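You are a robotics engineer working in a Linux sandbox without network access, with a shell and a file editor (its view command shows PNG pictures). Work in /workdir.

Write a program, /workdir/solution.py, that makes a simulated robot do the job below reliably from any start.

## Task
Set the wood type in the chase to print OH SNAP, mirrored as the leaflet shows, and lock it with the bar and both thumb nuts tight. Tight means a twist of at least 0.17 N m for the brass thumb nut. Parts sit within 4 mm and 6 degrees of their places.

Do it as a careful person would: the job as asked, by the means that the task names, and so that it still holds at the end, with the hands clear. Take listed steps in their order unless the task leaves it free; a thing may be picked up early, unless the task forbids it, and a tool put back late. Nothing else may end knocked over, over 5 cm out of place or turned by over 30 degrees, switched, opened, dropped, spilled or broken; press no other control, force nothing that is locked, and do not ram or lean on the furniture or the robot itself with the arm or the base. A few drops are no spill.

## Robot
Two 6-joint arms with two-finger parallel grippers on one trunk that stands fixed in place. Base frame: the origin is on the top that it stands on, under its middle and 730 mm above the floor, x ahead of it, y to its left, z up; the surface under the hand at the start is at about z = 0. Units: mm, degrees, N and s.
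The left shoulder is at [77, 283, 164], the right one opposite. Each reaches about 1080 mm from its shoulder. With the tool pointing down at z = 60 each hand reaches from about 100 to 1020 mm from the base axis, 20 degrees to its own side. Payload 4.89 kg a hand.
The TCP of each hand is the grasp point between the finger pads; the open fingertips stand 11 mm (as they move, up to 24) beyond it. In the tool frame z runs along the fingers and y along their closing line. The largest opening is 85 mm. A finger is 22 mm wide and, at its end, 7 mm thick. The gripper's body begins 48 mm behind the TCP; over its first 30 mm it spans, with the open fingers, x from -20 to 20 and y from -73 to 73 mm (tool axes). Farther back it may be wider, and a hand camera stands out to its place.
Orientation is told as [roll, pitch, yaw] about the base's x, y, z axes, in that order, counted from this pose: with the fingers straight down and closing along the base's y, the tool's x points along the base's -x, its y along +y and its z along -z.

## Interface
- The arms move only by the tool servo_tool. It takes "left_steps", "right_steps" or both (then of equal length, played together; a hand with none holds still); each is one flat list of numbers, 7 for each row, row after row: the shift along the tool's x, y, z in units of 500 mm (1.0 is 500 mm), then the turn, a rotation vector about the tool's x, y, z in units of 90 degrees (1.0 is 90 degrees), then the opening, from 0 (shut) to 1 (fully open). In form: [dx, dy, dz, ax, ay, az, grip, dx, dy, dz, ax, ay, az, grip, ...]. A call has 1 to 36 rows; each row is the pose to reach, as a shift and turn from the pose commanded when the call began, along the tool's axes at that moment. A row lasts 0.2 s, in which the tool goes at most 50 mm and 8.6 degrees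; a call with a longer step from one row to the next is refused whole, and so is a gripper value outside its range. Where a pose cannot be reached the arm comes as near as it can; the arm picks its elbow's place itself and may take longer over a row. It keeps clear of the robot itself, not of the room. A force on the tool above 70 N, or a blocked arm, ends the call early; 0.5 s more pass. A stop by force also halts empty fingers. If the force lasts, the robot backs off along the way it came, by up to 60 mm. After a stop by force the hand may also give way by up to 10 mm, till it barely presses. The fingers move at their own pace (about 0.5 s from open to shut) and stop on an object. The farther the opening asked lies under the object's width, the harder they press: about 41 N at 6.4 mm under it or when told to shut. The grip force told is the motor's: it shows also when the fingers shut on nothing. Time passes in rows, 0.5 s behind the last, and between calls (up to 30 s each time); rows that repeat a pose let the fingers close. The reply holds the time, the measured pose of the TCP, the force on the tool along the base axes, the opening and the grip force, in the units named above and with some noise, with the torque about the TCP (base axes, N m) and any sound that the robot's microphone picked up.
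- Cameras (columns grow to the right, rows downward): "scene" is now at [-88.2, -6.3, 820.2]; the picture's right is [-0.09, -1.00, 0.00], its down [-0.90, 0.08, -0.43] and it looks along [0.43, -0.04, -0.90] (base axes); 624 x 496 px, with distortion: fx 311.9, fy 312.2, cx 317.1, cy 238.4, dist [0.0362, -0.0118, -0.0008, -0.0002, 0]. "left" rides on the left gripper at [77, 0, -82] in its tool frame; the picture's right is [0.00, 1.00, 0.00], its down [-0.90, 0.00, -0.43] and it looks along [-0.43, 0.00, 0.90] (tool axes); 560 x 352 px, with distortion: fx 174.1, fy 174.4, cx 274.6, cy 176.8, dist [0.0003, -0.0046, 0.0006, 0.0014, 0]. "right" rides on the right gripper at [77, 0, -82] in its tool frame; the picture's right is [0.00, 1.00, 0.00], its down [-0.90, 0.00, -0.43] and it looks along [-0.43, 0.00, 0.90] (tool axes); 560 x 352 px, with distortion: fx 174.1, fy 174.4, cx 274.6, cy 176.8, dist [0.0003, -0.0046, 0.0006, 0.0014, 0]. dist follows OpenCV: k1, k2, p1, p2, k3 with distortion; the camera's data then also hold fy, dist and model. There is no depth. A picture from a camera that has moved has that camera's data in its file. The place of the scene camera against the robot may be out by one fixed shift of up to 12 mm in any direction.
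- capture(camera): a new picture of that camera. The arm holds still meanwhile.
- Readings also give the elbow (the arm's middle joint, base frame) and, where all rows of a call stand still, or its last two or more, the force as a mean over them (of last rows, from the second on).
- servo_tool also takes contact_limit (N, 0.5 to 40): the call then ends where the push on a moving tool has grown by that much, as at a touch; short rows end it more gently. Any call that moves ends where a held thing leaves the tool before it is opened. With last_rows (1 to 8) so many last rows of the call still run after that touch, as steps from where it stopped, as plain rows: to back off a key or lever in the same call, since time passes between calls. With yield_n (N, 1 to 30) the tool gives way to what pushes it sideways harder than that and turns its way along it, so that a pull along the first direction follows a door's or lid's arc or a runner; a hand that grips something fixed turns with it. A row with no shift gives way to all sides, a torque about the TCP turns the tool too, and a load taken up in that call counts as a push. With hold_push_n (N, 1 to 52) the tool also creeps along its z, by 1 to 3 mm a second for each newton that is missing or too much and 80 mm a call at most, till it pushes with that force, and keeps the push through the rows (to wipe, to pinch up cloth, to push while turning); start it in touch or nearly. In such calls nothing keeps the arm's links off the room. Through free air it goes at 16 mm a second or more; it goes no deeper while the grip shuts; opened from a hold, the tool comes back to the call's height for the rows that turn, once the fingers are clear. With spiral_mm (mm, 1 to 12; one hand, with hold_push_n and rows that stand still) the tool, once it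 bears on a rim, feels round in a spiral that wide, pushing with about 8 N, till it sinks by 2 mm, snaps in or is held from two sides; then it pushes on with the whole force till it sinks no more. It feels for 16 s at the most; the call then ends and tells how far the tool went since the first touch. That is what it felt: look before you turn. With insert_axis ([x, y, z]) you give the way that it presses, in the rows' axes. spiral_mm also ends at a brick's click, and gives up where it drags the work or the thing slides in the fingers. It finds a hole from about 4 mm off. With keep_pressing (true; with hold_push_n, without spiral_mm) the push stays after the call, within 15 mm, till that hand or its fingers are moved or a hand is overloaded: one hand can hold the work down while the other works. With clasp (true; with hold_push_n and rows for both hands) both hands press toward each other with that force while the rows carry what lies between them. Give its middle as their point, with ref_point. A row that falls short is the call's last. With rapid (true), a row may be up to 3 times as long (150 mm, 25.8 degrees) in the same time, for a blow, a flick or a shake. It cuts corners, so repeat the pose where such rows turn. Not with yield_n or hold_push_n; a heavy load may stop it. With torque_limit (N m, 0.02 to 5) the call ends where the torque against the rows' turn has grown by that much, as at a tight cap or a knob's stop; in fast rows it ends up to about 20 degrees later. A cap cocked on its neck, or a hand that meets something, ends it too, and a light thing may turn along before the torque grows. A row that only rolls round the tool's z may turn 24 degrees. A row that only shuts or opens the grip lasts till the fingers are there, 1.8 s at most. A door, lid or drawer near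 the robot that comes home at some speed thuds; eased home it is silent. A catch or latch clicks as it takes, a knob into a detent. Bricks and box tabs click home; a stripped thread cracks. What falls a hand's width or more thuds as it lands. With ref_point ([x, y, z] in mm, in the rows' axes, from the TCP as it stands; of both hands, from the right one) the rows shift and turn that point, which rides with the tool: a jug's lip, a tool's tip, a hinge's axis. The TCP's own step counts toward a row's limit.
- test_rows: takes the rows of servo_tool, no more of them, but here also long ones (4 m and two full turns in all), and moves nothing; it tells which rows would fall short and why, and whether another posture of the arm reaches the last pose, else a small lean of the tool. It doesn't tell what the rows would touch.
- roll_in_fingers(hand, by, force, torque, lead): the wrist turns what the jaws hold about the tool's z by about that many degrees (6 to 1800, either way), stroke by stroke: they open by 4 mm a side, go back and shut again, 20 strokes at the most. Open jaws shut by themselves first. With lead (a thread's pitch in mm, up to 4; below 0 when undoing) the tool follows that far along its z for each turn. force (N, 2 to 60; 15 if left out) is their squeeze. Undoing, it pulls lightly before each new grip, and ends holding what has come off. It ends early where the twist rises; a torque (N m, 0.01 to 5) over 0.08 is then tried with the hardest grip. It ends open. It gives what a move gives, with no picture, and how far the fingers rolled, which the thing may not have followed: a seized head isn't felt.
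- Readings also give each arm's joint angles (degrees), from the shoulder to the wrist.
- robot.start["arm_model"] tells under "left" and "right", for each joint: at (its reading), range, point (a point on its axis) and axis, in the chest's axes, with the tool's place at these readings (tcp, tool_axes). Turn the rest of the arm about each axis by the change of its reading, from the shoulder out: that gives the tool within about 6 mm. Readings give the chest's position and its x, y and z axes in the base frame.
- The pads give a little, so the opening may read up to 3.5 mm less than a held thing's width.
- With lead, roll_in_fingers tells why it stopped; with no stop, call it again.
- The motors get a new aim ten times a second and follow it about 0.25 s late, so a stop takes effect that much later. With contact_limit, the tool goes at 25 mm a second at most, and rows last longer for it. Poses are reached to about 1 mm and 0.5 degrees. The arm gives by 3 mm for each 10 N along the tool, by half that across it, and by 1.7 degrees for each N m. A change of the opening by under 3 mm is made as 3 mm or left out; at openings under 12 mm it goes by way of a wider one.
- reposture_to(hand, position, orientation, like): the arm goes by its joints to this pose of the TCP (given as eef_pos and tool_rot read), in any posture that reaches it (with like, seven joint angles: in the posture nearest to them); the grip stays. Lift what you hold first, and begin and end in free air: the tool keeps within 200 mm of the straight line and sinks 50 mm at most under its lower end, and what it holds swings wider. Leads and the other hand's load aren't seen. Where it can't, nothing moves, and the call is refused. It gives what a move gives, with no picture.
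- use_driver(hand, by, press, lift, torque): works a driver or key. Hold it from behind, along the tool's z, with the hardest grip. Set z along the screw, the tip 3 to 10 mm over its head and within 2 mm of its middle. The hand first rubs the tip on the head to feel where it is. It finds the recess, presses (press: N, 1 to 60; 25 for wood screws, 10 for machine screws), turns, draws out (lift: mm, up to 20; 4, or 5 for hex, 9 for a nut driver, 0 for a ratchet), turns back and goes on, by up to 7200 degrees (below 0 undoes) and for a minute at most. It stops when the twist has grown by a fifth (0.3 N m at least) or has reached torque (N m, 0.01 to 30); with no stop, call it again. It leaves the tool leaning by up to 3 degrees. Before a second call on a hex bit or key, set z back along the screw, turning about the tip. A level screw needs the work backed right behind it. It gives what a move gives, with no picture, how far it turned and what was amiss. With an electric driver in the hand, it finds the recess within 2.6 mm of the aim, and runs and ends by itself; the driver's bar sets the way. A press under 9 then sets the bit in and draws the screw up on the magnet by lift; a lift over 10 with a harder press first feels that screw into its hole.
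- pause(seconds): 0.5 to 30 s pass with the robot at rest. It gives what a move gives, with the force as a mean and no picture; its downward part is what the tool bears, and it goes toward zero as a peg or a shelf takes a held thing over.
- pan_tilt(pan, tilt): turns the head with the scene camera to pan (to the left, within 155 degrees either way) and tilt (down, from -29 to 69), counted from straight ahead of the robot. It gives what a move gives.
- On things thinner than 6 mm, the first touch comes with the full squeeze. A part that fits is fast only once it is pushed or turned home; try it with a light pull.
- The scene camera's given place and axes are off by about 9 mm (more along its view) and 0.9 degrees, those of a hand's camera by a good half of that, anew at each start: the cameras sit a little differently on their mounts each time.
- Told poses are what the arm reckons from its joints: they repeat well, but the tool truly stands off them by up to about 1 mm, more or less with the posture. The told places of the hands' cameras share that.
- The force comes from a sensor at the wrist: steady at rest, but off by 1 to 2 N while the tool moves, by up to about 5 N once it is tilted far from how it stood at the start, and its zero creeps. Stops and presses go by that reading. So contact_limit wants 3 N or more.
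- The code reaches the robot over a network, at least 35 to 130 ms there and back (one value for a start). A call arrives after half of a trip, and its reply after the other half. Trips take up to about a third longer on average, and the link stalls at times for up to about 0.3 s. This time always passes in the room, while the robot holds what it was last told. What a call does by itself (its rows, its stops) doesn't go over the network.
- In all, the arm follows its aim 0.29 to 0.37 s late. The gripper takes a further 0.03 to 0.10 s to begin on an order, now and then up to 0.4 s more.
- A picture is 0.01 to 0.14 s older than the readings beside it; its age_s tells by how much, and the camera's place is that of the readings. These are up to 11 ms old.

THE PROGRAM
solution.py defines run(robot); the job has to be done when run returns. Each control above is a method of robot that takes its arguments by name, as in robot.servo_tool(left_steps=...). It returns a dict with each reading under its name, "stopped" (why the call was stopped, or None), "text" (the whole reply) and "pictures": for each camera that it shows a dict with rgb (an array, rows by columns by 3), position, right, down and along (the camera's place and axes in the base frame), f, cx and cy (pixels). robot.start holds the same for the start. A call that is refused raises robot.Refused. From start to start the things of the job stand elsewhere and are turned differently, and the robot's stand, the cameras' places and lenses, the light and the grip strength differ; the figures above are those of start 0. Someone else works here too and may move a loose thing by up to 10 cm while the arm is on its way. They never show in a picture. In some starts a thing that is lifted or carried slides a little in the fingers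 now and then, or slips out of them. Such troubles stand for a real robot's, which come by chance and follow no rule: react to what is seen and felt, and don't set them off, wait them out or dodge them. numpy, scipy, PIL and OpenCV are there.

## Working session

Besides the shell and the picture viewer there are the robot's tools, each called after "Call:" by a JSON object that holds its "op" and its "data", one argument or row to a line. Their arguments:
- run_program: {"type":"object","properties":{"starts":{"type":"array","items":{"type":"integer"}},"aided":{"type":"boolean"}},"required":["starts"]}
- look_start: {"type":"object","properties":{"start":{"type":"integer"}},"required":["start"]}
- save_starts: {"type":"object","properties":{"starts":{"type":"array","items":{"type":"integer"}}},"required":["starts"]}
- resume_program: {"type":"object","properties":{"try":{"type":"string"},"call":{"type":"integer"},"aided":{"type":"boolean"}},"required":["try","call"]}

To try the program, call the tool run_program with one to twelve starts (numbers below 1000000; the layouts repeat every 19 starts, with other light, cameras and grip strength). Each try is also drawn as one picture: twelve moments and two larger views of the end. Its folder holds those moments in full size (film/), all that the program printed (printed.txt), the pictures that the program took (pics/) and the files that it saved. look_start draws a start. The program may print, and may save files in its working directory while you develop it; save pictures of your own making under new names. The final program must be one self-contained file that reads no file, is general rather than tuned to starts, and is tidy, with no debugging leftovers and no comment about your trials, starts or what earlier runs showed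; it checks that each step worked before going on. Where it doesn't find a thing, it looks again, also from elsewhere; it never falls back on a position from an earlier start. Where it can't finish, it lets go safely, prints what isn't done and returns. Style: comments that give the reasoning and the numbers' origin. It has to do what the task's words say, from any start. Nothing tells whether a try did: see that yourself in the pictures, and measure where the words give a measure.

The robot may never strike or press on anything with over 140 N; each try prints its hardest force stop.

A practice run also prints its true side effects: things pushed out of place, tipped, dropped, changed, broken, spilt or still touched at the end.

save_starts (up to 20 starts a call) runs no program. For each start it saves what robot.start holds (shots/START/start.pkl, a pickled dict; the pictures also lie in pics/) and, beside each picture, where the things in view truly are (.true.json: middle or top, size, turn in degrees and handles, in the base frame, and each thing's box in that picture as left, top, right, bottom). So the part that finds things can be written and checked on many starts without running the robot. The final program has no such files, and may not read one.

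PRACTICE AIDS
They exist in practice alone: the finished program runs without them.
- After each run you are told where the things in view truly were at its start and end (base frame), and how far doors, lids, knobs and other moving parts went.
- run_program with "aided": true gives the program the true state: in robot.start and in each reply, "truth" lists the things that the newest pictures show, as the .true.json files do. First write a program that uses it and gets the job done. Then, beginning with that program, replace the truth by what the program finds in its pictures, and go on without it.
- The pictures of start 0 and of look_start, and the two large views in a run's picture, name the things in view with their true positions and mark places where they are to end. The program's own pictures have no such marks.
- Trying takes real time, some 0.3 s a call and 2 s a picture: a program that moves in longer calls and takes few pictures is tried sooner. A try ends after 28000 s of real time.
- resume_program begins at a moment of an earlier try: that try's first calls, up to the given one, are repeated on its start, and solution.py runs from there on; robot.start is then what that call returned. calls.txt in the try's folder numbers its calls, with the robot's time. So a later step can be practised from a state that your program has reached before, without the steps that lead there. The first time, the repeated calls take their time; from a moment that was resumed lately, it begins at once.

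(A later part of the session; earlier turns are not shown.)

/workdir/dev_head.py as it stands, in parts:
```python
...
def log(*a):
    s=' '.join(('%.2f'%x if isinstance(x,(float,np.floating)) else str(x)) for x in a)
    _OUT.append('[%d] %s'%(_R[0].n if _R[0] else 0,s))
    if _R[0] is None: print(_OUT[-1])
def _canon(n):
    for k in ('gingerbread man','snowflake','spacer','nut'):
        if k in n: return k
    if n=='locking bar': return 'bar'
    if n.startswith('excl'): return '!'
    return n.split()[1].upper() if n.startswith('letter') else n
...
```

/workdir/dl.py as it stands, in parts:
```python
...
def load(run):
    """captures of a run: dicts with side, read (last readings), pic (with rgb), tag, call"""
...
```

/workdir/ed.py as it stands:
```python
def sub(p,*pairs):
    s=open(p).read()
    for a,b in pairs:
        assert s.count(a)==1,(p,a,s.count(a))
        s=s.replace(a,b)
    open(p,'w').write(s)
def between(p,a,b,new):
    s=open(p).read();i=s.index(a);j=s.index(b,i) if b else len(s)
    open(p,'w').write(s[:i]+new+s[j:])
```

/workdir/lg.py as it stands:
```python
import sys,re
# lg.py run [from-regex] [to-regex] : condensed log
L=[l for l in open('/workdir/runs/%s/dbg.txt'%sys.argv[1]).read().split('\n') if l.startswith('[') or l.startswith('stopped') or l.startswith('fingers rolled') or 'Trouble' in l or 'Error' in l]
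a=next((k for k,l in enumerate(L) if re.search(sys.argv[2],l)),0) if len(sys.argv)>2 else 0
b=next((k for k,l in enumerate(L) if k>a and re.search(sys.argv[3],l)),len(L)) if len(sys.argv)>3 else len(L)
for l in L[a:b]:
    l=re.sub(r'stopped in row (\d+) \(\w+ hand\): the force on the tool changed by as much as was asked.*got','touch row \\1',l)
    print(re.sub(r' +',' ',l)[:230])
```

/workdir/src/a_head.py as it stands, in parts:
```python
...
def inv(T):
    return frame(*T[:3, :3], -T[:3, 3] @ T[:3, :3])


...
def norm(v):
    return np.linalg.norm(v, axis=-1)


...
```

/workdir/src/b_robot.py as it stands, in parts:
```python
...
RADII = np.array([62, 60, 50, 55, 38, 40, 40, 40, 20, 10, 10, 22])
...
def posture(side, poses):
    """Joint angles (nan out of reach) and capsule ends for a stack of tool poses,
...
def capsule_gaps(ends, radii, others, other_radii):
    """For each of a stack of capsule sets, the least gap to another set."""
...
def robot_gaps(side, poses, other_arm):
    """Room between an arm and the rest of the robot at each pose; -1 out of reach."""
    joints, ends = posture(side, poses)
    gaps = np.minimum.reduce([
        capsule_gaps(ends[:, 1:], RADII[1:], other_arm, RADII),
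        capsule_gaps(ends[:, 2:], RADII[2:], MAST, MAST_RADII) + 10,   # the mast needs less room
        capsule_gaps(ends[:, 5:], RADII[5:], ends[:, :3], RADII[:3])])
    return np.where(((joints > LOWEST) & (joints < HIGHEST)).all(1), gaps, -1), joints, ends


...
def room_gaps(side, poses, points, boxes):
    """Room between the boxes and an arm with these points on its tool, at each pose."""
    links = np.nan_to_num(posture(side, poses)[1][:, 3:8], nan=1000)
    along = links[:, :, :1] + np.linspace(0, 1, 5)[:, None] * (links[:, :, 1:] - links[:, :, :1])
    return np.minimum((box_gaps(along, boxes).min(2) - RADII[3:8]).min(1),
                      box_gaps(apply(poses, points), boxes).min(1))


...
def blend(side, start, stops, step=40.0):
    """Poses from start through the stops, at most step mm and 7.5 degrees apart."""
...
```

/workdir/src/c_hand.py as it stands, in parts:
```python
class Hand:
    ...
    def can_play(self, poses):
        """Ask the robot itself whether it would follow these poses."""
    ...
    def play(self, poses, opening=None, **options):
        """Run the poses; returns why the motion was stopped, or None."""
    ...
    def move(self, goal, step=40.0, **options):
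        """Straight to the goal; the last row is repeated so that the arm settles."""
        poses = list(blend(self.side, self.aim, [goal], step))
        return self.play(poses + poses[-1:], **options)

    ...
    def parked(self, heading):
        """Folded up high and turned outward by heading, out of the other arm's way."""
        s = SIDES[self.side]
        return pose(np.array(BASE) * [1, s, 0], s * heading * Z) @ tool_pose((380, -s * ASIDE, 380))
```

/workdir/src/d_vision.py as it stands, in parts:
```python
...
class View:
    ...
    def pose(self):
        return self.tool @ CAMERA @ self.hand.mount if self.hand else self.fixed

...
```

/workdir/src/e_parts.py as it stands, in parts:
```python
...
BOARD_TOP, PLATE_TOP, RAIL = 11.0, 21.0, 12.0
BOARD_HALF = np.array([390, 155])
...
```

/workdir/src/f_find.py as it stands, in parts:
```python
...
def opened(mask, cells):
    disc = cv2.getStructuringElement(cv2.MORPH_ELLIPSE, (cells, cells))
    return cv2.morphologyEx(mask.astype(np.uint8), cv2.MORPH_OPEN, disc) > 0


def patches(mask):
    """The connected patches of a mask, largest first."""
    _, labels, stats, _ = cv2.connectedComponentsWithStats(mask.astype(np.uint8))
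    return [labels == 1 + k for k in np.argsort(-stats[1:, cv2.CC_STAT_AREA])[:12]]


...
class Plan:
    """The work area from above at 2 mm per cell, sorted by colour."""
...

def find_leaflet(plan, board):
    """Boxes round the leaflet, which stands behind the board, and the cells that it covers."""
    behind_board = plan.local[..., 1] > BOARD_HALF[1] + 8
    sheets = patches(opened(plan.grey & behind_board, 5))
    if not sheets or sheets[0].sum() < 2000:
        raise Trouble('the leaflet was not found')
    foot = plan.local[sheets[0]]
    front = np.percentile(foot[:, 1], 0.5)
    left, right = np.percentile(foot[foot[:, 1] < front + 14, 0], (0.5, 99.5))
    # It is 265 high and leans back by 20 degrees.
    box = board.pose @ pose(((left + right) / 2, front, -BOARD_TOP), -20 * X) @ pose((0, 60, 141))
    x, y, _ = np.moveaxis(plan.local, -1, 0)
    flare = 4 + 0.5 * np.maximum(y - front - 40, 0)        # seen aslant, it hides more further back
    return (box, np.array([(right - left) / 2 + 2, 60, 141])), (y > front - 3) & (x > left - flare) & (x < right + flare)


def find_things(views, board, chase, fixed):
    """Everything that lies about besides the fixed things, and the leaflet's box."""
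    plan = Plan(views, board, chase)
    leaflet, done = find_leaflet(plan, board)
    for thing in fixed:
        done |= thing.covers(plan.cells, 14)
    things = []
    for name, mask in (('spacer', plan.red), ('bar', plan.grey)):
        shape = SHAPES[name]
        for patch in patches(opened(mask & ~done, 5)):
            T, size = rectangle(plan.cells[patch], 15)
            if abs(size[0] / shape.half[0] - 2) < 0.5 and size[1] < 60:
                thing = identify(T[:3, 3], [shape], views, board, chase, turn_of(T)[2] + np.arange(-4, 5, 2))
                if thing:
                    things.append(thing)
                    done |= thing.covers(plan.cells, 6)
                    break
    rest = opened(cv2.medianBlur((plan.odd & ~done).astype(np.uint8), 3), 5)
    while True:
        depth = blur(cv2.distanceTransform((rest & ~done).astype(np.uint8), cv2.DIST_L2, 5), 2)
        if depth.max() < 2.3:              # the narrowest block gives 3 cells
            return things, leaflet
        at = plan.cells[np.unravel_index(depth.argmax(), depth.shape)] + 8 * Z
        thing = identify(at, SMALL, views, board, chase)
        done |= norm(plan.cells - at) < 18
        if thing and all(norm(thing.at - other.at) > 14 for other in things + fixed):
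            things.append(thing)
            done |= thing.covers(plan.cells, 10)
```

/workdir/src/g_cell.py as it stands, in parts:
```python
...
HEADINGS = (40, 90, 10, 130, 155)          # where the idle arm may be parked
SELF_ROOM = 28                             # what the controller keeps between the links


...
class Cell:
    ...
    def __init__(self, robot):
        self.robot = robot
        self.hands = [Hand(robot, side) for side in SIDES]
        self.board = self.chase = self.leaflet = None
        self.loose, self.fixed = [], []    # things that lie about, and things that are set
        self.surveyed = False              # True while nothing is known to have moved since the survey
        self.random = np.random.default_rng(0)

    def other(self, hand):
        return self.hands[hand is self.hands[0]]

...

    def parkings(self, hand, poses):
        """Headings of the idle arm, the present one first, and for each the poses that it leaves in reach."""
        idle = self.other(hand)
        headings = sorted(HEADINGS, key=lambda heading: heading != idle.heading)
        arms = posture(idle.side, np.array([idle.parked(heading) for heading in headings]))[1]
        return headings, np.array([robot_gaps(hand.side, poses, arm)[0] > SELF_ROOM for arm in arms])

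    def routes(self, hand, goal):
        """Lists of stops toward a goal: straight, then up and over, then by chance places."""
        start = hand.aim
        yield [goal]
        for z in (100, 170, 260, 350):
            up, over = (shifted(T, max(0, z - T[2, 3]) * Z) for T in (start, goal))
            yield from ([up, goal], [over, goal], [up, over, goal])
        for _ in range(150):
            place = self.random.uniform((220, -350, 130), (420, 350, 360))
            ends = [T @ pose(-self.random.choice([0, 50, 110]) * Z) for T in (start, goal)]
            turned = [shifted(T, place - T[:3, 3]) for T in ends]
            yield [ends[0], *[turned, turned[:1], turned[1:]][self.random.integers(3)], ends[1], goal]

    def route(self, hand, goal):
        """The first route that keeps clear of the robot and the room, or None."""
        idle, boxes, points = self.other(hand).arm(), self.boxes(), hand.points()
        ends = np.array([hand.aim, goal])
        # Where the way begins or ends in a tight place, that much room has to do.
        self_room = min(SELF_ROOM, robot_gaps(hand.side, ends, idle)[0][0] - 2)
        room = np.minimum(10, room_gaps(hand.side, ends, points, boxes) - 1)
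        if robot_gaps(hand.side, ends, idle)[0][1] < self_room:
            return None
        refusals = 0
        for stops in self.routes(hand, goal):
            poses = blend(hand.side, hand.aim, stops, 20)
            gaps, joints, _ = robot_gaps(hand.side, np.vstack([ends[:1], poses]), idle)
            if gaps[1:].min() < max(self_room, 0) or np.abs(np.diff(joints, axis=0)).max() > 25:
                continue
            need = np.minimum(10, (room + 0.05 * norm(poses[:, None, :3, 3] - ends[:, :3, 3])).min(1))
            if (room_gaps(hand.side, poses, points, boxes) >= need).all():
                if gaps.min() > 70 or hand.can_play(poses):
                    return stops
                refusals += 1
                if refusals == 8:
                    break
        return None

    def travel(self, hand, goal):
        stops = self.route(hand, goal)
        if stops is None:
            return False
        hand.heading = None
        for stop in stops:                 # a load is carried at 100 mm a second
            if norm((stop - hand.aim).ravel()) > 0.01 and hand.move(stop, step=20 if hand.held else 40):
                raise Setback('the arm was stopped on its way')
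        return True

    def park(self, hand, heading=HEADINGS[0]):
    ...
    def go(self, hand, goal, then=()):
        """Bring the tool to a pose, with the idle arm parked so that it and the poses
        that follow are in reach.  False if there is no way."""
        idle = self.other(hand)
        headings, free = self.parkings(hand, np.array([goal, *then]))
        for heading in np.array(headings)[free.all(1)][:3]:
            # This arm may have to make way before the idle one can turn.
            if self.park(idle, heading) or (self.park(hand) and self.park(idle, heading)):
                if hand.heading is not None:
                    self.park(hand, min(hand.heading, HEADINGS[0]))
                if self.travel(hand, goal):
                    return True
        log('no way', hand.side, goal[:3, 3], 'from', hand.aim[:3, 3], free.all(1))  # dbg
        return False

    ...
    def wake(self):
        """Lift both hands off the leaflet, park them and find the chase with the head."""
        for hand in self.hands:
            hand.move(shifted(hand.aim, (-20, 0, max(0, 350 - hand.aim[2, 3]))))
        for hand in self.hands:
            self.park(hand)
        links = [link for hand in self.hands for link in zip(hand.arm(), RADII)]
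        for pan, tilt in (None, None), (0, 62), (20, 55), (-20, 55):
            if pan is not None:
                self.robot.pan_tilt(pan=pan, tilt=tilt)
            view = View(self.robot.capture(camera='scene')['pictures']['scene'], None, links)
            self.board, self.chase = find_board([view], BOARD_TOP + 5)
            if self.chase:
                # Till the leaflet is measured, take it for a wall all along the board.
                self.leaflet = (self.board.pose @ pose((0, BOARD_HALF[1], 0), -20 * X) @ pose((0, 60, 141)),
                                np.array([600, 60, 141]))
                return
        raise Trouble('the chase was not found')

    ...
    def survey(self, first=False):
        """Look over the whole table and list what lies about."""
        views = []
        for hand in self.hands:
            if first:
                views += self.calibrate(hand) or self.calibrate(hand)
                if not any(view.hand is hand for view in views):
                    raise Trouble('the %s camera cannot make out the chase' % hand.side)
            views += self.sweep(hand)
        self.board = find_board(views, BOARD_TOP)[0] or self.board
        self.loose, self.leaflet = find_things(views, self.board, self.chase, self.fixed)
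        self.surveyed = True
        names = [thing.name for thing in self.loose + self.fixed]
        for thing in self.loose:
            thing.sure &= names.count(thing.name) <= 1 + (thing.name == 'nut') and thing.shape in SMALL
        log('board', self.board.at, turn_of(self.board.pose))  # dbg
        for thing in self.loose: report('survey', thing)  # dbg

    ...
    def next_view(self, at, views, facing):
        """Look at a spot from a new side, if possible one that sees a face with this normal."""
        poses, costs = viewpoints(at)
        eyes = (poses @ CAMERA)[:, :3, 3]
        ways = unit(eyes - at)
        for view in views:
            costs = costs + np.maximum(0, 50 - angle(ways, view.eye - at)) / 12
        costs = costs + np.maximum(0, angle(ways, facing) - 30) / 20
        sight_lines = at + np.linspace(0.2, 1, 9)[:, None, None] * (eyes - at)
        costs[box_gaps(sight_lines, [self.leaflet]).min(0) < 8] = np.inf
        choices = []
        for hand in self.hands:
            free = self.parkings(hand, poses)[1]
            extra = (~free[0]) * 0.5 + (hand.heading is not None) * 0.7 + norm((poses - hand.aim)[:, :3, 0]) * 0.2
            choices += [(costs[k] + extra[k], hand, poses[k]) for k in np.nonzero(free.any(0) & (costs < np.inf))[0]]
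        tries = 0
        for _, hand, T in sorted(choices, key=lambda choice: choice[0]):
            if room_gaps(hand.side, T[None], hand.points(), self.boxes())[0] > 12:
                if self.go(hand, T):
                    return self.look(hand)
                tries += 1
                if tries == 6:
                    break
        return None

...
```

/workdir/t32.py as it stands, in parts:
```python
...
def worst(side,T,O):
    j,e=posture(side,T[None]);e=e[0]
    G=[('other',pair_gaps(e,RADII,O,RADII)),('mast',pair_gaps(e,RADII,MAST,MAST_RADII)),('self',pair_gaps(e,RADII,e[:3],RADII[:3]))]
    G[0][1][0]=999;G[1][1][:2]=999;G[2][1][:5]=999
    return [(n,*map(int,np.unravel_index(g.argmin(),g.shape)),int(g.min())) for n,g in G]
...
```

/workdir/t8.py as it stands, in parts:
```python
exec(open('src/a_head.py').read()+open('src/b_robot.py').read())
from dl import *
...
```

```bash
cd /workdir && cat > t34.py <<'E'
from t32 import *
from scipy.optimize import least_squares
D=pickle.load(open('probes.pkl','rb'))
B=[];F=[]
for p in D:
    if p['k'] is None: F.append((p,p['rows'][-1]))
    elif p['k']>p['n0']:
        T=p['rows'][p['k']].copy();T[:3,3]=(T[:3,3]+p['rows'][p['k']-1][:3,3])/2;B.append((p,T))
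A=B+F;T=np.array([t for _,t in A]);E=np.array([posture(p['side'],t[None])[1][0] for p,t in A]);O=np.array([p['O'] for p,_ in A]);TI=np.array([p['idle'] for p,_ in A])
G=np.array([p['gap'] for p,_ in A]);nb=len(B);why=np.array(['other' in p['why'] for p,_ in A])
def hand(x,T,g):
    # knuckles, finger(+mirror), camera
    n=len(T);h=np.zeros((n,4,2,3));d=(g-85)/2
    h[:,0,0]=[0,-x[0],x[1]];h[:,0,1]=[0,x[0],x[1]];h[:,0,0,1]-=d*x[12];h[:,0,1,1]+=d*x[12]
    h[:,1,0]=[0,x[2],x[3]];h[:,1,1]=[0,x[4],x[5]];h[:,1,:,1]+=d[:,None];h[:,1,1,2]-=d*0.4;h[:,2]=h[:,1]*[1,-1,1]
    h[:,3,0]=[x[6],0,x[7]];h[:,3,1]=[x[8],0,x[9]]
    return np.einsum('nij,nkej->nkei',T[:,:3,:3],h)+T[:,None,None,:3,3]
x0=np.r_[55,-60,50,-30,48,5,40,-115,82,-100,0,0,0.5, RADII[:10],22, 0,25,-55,70,50,60,-55,45,25,30, 25,25,0]
def gaps(x):
    e=E.copy();e[:,8:]=hand(x,T,G);o=O.copy();o[:,8:]=hand(x,TI,0*G+85)
    R=np.r_[x[13:23],x[22],x[23]];m=x[24:]
    e[:,7,1]+=T[:,:3,2]*x[10];e[:,0,1,2]+=x[11];o[:,0,1,2]+=x[11]
    M=np.array([[[m[0],0,0],[m[0],0,m[1]]],[[m[2],0,m[3]],[m[4],0,m[5]]],[[m[6],0,70],[m[6]+m[12],0,900]]])
    return np.array([capsule_gaps(e[:,1:],R[1:],o,R)-m[10],capsule_gaps(e[:,2:],R[2:],M,m[7:10])-25,capsule_gaps(e[:,5:],R[5:],e[:,:3],R[:3])-m[11]]).T
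def res(x):
    g=gaps(x).min(1);return np.r_[g[:nb],np.minimum(g[nb:],0),(x-x0)*0.15]
r=least_squares(res,x0,loss='soft_l1',f_scale=3,max_nfev=40,diff_step=None,x_scale=5)
print(r.x.round(1));g=gaps(r.x);k=g.argmin(1);g=g.min(1)
for j in range(3): print(j,(k[:nb]==j).sum(),np.percentile(g[:nb][k[:nb]==j],(0,1,10,50,90,97,99,100)).round())
print(np.percentile(g[nb:],(0,5,50)))
for i in np.argsort(-g[:nb])[:14]: print(round(g[i]),B[i][0]['why'][-12:],B[i][0]['side'],T[i,:3,3].round(),worst(B[i][0]['side'],T[i],O[i]))
E
time python t34.py
```

```text
[  56.3  -57.    66.9  -49.1   44.9    4.7   37.8 -103.6   84.5  -93.3   40.4  -24.7    0.2   69.3   61.3   43.2   56.4   55.6   39.9   26.2   30.9    9.6    2.     0.5    1.5   33.9  -55.    70.
   39.4   54.2    4.7   35.    -0.5    6.1   24.2   28.5 -198.9]
0 481 [-21. -16. -10.  -0.  15.  21.  27.  32.]
1 260 [-13. -11.  -5.   1.   9.  18.  28.  88.]
2 480 [-23. -19. -10.  -0.   8.  12.  15.  17.]
[-14.07  -8.     6.64]
88 robot's body right [ 239. -185.  239.] [('other', 7, 2, 303), ('mast', 7, 2, 73), ('self', 5, 0, 129)]
44 robot's body left [110. 152.  63.] [('other', 8, 0, 438), ('mast', 7, 2, 42), ('self', 6, 2, 128)]
32 he other arm right [176. 139. 276.] [('other', 7, 3, 48), ('mast', 6, 2, 121), ('self', 6, 2, 302)]
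32 he other arm right [249. 215. 270.] [('other', 7, 3, 47), ('mast', 3, 2, 111), ('self', 6, 2, 302)]
30 robot's body left [ 440. -466.   34.] [('other', 6, 1, 53), ('mast', 2, 2, 44), ('self', 6, 2, 302)]
29 he other arm left [ 325. -354.  208.] [('other', 11, 2, 24), ('mast', 3, 2, 69), ('self', 6, 2, 302)]
27 he other arm left [ 193. -326.   35.] [('other', 7, 1, 43), ('mast', 3, 2, 68), ('self', 6, 2, 302)]
27 he other arm right [399. 257.  58.] [('other', 7, 2, 35), ('mast', 3, 2, 34), ('self', 6, 2, 302)]
27 he other arm left [ 290. -450.  101.] [('other', 7, 2, 37), ('mast', 3, 2, 56), ('self', 6, 2, 302)]
26 he other arm left [175. -86.  36.] [('other', 7, 2, 34), ('mast', 3, 2, 48), ('self', 6, 2, 302)]
26 robot's body left [ 26.  10. 233.] [('other', 9, 0, 316), ('mast', 7, 2, 0), ('self', 6, 2, 240)]
25 robot's body right [ 12. -65. 130.] [('other', 7, 3, 321), ('mast', 7, 2, 10), ('self', 11, 1, 192)]
25 he other arm right [288. 338. 214.] [('other', 7, 2, 32), ('mast', 3, 2, 62), ('self', 6, 2, 302)]
25 he other arm left [ 378. -183.   25.] [('other', 7, 2, 32), ('mast', 3, 2, 66), ('self', 6, 2, 302)]
real	1m55.666s
user	1m48.244s
sys	0m6.876s
```

```bash
cd /workdir; python lg.py 012_start7 "step nut" 2>/dev/null | tail -n +14 | head -48 | cut -c1-200; python lg.py 012_start14 "step nut" 2>/dev/null | head -16 | cut -c1-200
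```

```text
[425] == step nut cpu 52
[429] hover right nut [ 492. -331. 16.] tilt 0 sure 1 score 60 lead 0 share 0.50 match 1.00 | nut d [-0.2 1.1 -0.3] tilt 0
[432] gripped 24.10 24.00 [ 0.1 -0.4 0.4]
[435] in hand nut share [0.81 0.81] shift [-0.41 -0.01 -0.06] turn [ 0. -0.29 0. ] grip [ 0.44 -0.01 21.75]
[437] in hand nut share [0.65 0.71] shift [-0.03 0.01 -0.04] turn [-0. -0.15 -0. ] grip [ 0.42 0. 21.71]
[437] chase 0.97 [ 0.64 -0.12 -0.03] -0.03
[439] down nut (0, 0) met True height 5.45 low 4.30 [ 0. -0.1 1.1] spare [0. 0. 0.] home [0. 0. 0.]
[440] roll 1440.00 1100.00 None [319.8 5.6 61.9] 36.10
[441] roll 1173.57 900.00 None [319.5 5.1 59.4] 36.10
[442] roll 274.12 181.00 the twist at the wrist rose to the torque asked for [319.3 5.4 58.8] 36.40
[446] twist 2 0.22
[450] chase 0.89 [ 0.84 -1.16 -0.02] 0.74
[450] CHECK nut 0.33 45.23 [ 0.01 -0.28 0.13] [0.07 0.04 0. ] 1.00
[454] chase 0.60 [-0.03 -0.09 -0.13] -0.08
[454] CHECK nut 0.36 47.77 [-0.26 -0.23 -0.55] [-0.09 0.1 0. ] 1.00
[458] SETBACK the nut does not sit in its place
[458] == step nut cpu 53
[462] inspect 2 nut [319. 5. 40.] tilt 11 sure 1 score 44 lead 22 share 0.43 match 1.00 | nut d [ 0.2 0.3 -1.7] tilt 0
[462] aside nut left [0. 0. 0.] lean 11.31 grip [0. 1. 0.] [ 0. 0. -1.] [ 0. 0. 24.15] opening 42.00
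[468] hover left nut [319. 5. 40.] tilt 11 sure 1 score 47 lead 0 share 0.56 match 1.00 | nut d [ 0.2 -0.1 -1.7] tilt 0
[471] stop left stopped in row 4 (left hand): the held thing left the tool; the commanded pose is now the measured one [-0.21 1.93 -4.28] [0.4 0.7 0.6] [319.8 11.7 67.5]
[471] gripped 14.30 24.00 [0.4 0.7 0.6]
[472] SETBACK the nut was not gripped
[474] == step nut cpu 56
[478] inspect 2 nut [319. 5. 38.] tilt 1 sure 1 score 51 lead 32 share 0.61 match 1.00 | nut d [-0.5 -0. -0.4] tilt 0
[478] aside nut left [0. 0. 0.] lean 1.96 grip [-0. -1. -0.] [ 0. 0. -1.] [ 0. 0. 20.65] opening 42.00
[482] hover left nut [319. 5. 38.] tilt 1 sure 1 score 45 lead 0 share 0.80 match 1.00 | nut d [-0.5 -0.1 -0.5] tilt 0
[485] gripped 22.70 24.00 [0.4 0. 1.3]
[487] in hand nut share [0.45 0.9 ] shift [-0.29 -0.01 -0.18] turn [-0.01 9.32 0. ] grip [ 3.73 -0.01 20.32]
[489] put aside [0. 0. 0.] [356. 125.6 59.8] [ 0.3 0.5 -5.1]
[492] == step nut cpu 58
[496] inspect 2 None
[515] no way left [257.52 28.9 171.25] from [237.41 -11.09 171.36] [False False False False False]
[515] no way left [272.51 28.83 179.26] from [237.41 -11.09 171.36] [False False False False False]
[515] no way left [287.51 28.77 187.27] from [237.41 -11.09 171.36] [False False False False False]
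[515] no way left [302.5 28.7 195.28] from [237.41 -11.09 171.36] [False False False False False]
[505] == step nut cpu 62
[509] hover right nut [ 474. -165. 16.] tilt 0 sure 1 score 72 lead 0 share 0.83 match 1.00 | nut d [-0.3 -0.6 0. ] tilt 0
[512] gripped 22.00 24.00 [1.1 0.2 1.1]
[514] stop right stopped in row 12 (right hand): the held thing left the tool; the commanded pose is now the measured one [ 0.32 -0.25 -0.58] [1.2 0.7 0.9] [ 321.5 -115.1 87.5]
[514] SETBACK the nut slipped out
[522] dropped nut [ 351. -116. 26.] tilt 3 sure 0 score 66 lead 45 share 0.76 match 1.00 | nut d [ 0. -1.1 -0.4] tilt 180
[522] == step nut cpu 64
[522] SETBACK no grip on the nut was found
[522] == step nut cpu 69
[522] SETBACK no grip on the nut was found
[522] == step nut cpu 73
[522] SETBACK no grip on the nut was found
[522] == step nut cpu 78
[522] SETBACK no grip on the nut was found
[522] == step nut cpu 82
[522] SETBACK no grip on the nut was found
```

```bash
cd /workdir && grep -h "CHECK" runs/012*/dbg.txt | sed 's/gingerbread man/ging/' | awk '{n=$3; c[n]++; s[n]=s[n]" "$4"/"int($5)"/"$NF} END {for (k in s) print k, s[k]}'; grep -h "^\[[0-9]*\] down bar\|gripped" runs/012_start7/dbg.txt | tail -8; python - <<'E'
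import pickle
L=pickle.load(open('/workdir/runs/012_start7/log.pkl','rb'))
for n in (485,486,487,488): r=L[n][2]; print(n,L[n][0],r.get('left_force'),r.get('left_torque'),r.get('left_eef_pos'),r.get('stopped'))
E
```

```text
A  0.82/124/0.94 0.81/55/0.92 0.92/114/0.95 0.88/110/0.94 0.83/74/0.93
N  0.93/87/0.86 0.82/63/0.92 0.85/84/0.89 0.77/80/0.88 0.91/68/0.93
O  0.91/128/0.95 0.87/132/0.95 0.71/128/0.94 0.65/67/0.77 0.78/139/0.95 0.82/124/0.95 0.77/50/0.83
spacer  0.88/129/1.00 0.96/128/1.00 0.73/169/1.00 0.88/165/1.00 0.82/155/1.00
P  0.94/125/0.93 0.77/60/0.93 0.74/117/0.90 0.81/91/0.94
snowflake  0.63/91/0.83 0.71/142/0.91 0.67/79/0.78 0.76/139/0.91 0.57/136/0.93 0.66/117/0.81
ging  0.73/150/0.95 0.88/164/0.95 0.85/162/0.94 0.67/102/0.98 0.88/152/0.94 0.61/138/0.95 0.87/69/0.89
nut  0.46/37/1.00 0.33/45/1.00 0.36/47/1.00
S  0.76/111/0.88 0.77/113/0.92 0.74/106/0.91 0.79/124/0.91 0.77/111/0.90 0.86/120/0.87
!  0.76/39/0.98 0.82/40/0.76 0.87/41/0.96 0.83/75/0.91
H  0.86/63/0.83 0.89/75/0.87 0.67/64/0.79 0.94/87/0.86 0.78/80/0.87 0.77/62/0.81
bar  0.92/87/1.00 0.90/147/1.00
[355] gripped 33.90 34.00 [-0.4 -0.1  0.7]
[386] gripped 22.10 22.00 [-0.3 -1.2  1.1]
[394] down bar (0, 0) met False height 16.83 low 16.81 [-0.1  0.3 -0.8] spare [0. 0. 0.] home [0. 0. 0.]
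[406] gripped 23.50 24.00 [-0.7 -0.8  0.1]
[432] gripped 24.10 24.00 [ 0.1 -0.4  0.4]
[471] gripped 14.30 24.00 [0.4 0.7 0.6]
[472] SETBACK the nut was not gripped
[485] gripped 22.70 24.00 [0.4 0.  1.3]
485 servo_tool [0.4, 0.0, 1.3] [0.02, 0.18, 0.2] [318.6, 5.8, 59.3] None
486 servo_tool [0.8, 0.0, -9.0] [0.21, -0.06, 0.14] [319.4, 6.9, 101.2] None
487 capture None None None None
488 servo_tool [1.3, -4.0, -7.5] [0.01, 0.14, 0.31] [355.4, 124.0, 71.8] None
```

```bash
cd /workdir && cat ed.py && python - <<'E'
from ed import *
sub('src/b_robot.py',("MAST_RADII) + 10,","MAST_RADII) + 15,"))
sub('src/g_cell.py',
("""SELF_ROOM = 28                             # what the controller keeps between the links
""","""SELF_ROOM, EASY_ROOM = 28, 50              # between the capsules: what the controller mostly, and always, accepts
"""),
("""        self.random = np.random.default_rng(0)
""","""        self.tried = []                    # (hand, pose) for each pick and set-down begun so far
        self.random = np.random.default_rng(0)
"""),
("""            if (room_gaps(hand.side, poses, points, boxes) >= need).all():
                if gaps.min() > 70 or hand.can_play(poses):
                    return stops
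                refusals += 1
                if refusals == 8:
""","""            if (room_gaps(hand.side, poses, points, boxes) >= need).all():
                if hand.can_play(poses):
                    return stops
                refusals += 1
                if refusals == 8:
"""),
("""        for stop in stops:                 # a load is carried at 100 mm a second
            if norm((stop - hand.aim).ravel()) > 0.01 and hand.move(stop, step=20 if hand.held else 40):
                raise Setback""","""        for stop in stops:                 # a load is carried at 100 mm a second
            start = hand.aim
            if norm((stop - start).ravel()) > 0.01 and hand.move(stop, step=20 if hand.held else 40):
                hand.play(blend(hand.side, hand.aim, [start], 10)[:4])      # back off the way it came
                raise Setback"""),
("""        headings, free = self.parkings(hand, np.array([goal, *then]))
        for heading in np.array(headings)[free.all(1)][:3]:
""","""        headings, rooms = self.parkings(hand, np.array([goal, *then]))
        rooms = rooms.min(1)
        for heading in [headings[k] for k in np.argsort(-rooms, kind='stable')[:3] if rooms[k] > SELF_ROOM]:
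"""),
("hand.aim[:3, 3], free.all(1))  # dbg","hand.aim[:3, 3], rooms)  # dbg"),
("""            free = self.parkings(hand, poses)[1]
            extra = (~free[0]) * 0.5 + (hand.heading is not None) * 0.7 + norm((poses - hand.aim)[:, :3, 0]) * 0.2
            choices += [(costs[k] + extra[k], hand, poses[k]) for k in np.nonzero(free.any(0) & (costs < np.inf))[0]]
""","""            rooms = self.parkings(hand, poses)[1]
            total = costs + (EASY_ROOM - rooms.max(0)) / 10 + 0.5 * (rooms[0] < EASY_ROOM) + 0.7 * (hand.heading is not None)
            total += 0.2 * norm((poses - hand.aim)[:, :3, 0])
            choices += [(total[k], hand, poses[k]) for k in np.nonzero((rooms.max(0) > SELF_ROOM) & (total < np.inf))[0]]
"""),
("""        self.loose, self.leaflet = find_things(views, self.board, self.chase, self.fixed)
""","""        plan = Plan(views, self.board, self.chase)
        self.leaflet = find_leaflet(plan, self.board) or self.leaflet
        self.loose = find_things(plan, views, self.board, self.chase, self.leaflet, self.fixed)
"""),
("""                self.leaflet = (self.board.pose @ pose((0, BOARD_HALF[1], 0), -20 * X) @ pose((0, 60, 141)),
                                np.array([600, 60, 141]))
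""","""                self.leaflet = leaflet_box(self.board, -600, 600, BOARD_HALF[1] + 8)
"""))
between('src/g_cell.py',"    def parkings(","    def routes(",'''    def parkings(self, hand, poses):
        """Headings of the idle arm, the present one first, and for each the room that it leaves at each pose."""
        idle = self.other(hand)
        headings = sorted(HEADINGS, key=lambda heading: heading != idle.heading)
        arms = posture(idle.side, np.array([idle.parked(heading) for heading in headings]))[1]
        return headings, np.minimum(EASY_ROOM, [robot_gaps(hand.side, poses, arm)[0] for arm in arms])

    def staleness(self, hand, poses, since=0):
        """How often this hand has tried much the same as each of these poses."""
        return sum(((norm((poses - T)[:, :3, 3]) < 15) & (norm((poses - T)[:, :3, :3]).max(1) < 0.15)
                    for user, T in self.tried[since:] if user is hand), np.zeros(len(poses)))

''')
between('src/f_find.py',"def find_leaflet(","    for thing in fixed:\n        done",'''def leaflet_box(board, left, right, front):
    """A box round the leaflet, which is 265 high and leans back by 20 degrees; its foot is given in the board's axes."""
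    half = np.array([(right - left) / 2 + 2, 60, 141])
    return board.pose @ pose(((left + right) / 2, front, -BOARD_TOP), -20 * X) @ pose(half * [0, 1, 1]), half


def find_leaflet(plan, board):
    """The box of the large grey sheet that stands behind the board, or None."""
    sheets = patches(opened(plan.grey & (plan.local[..., 1] > BOARD_HALF[1] + 8), 5))
    if not sheets or sheets[0].sum() < 2000:
        return None
    foot = plan.local[sheets[0]]
    front = np.percentile(foot[:, 1], 0.5)
    return leaflet_box(board, *np.percentile(foot[foot[:, 1] < front + 14, 0], (0.5, 99.5)), front)


def find_things(plan, views, board, chase, leaflet, fixed):
    """Everything that lies about besides the leaflet and the fixed things."""
    T, half = leaflet
    x, y, _ = np.moveaxis(plan.local - (inv(board.pose) @ T @ pose(half * [0, -1, -1]))[:3, 3], -1, 0)
    done = (y > -3) & (np.abs(x) < half[0] + 2 + np.maximum(y - 40, 0) / 2)    # seen aslant, it hides more further back
''')
sub('src/f_find.py',("            return things, leaflet\n","            return things\n"))
E
grep -n "def between" -A6 ed.py | head; sed -n '/^def find_things/,/things = \[\]/p' src/f_find.py
```

```text
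def sub(p,*pairs):
    s=open(p).read()
    for a,b in pairs:
        assert s.count(a)==1,(p,a,s.count(a))
        s=s.replace(a,b)
    open(p,'w').write(s)
def between(p,a,b,new):
    s=open(p).read();i=s.index(a);j=s.index(b,i) if b else len(s)
    open(p,'w').write(s[:i]+new+s[j:])
7:def between(p,a,b,new):
8-    s=open(p).read();i=s.index(a);j=s.index(b,i) if b else len(s)
9-    open(p,'w').write(s[:i]+new+s[j:])
def find_things(plan, views, board, chase, leaflet, fixed):
    """Everything that lies about besides the leaflet and the fixed things."""
    T, half = leaflet
    x, y, _ = np.moveaxis(plan.local - (inv(board.pose) @ T @ pose(half * [0, -1, -1]))[:3, 3], -1, 0)
    done = (y > -3) & (np.abs(x) < half[0] + 2 + np.maximum(y - 40, 0) / 2)    # seen aslant, it hides more further back
    for thing in fixed:
        done |= thing.covers(plan.cells, 14)
    things = []
```

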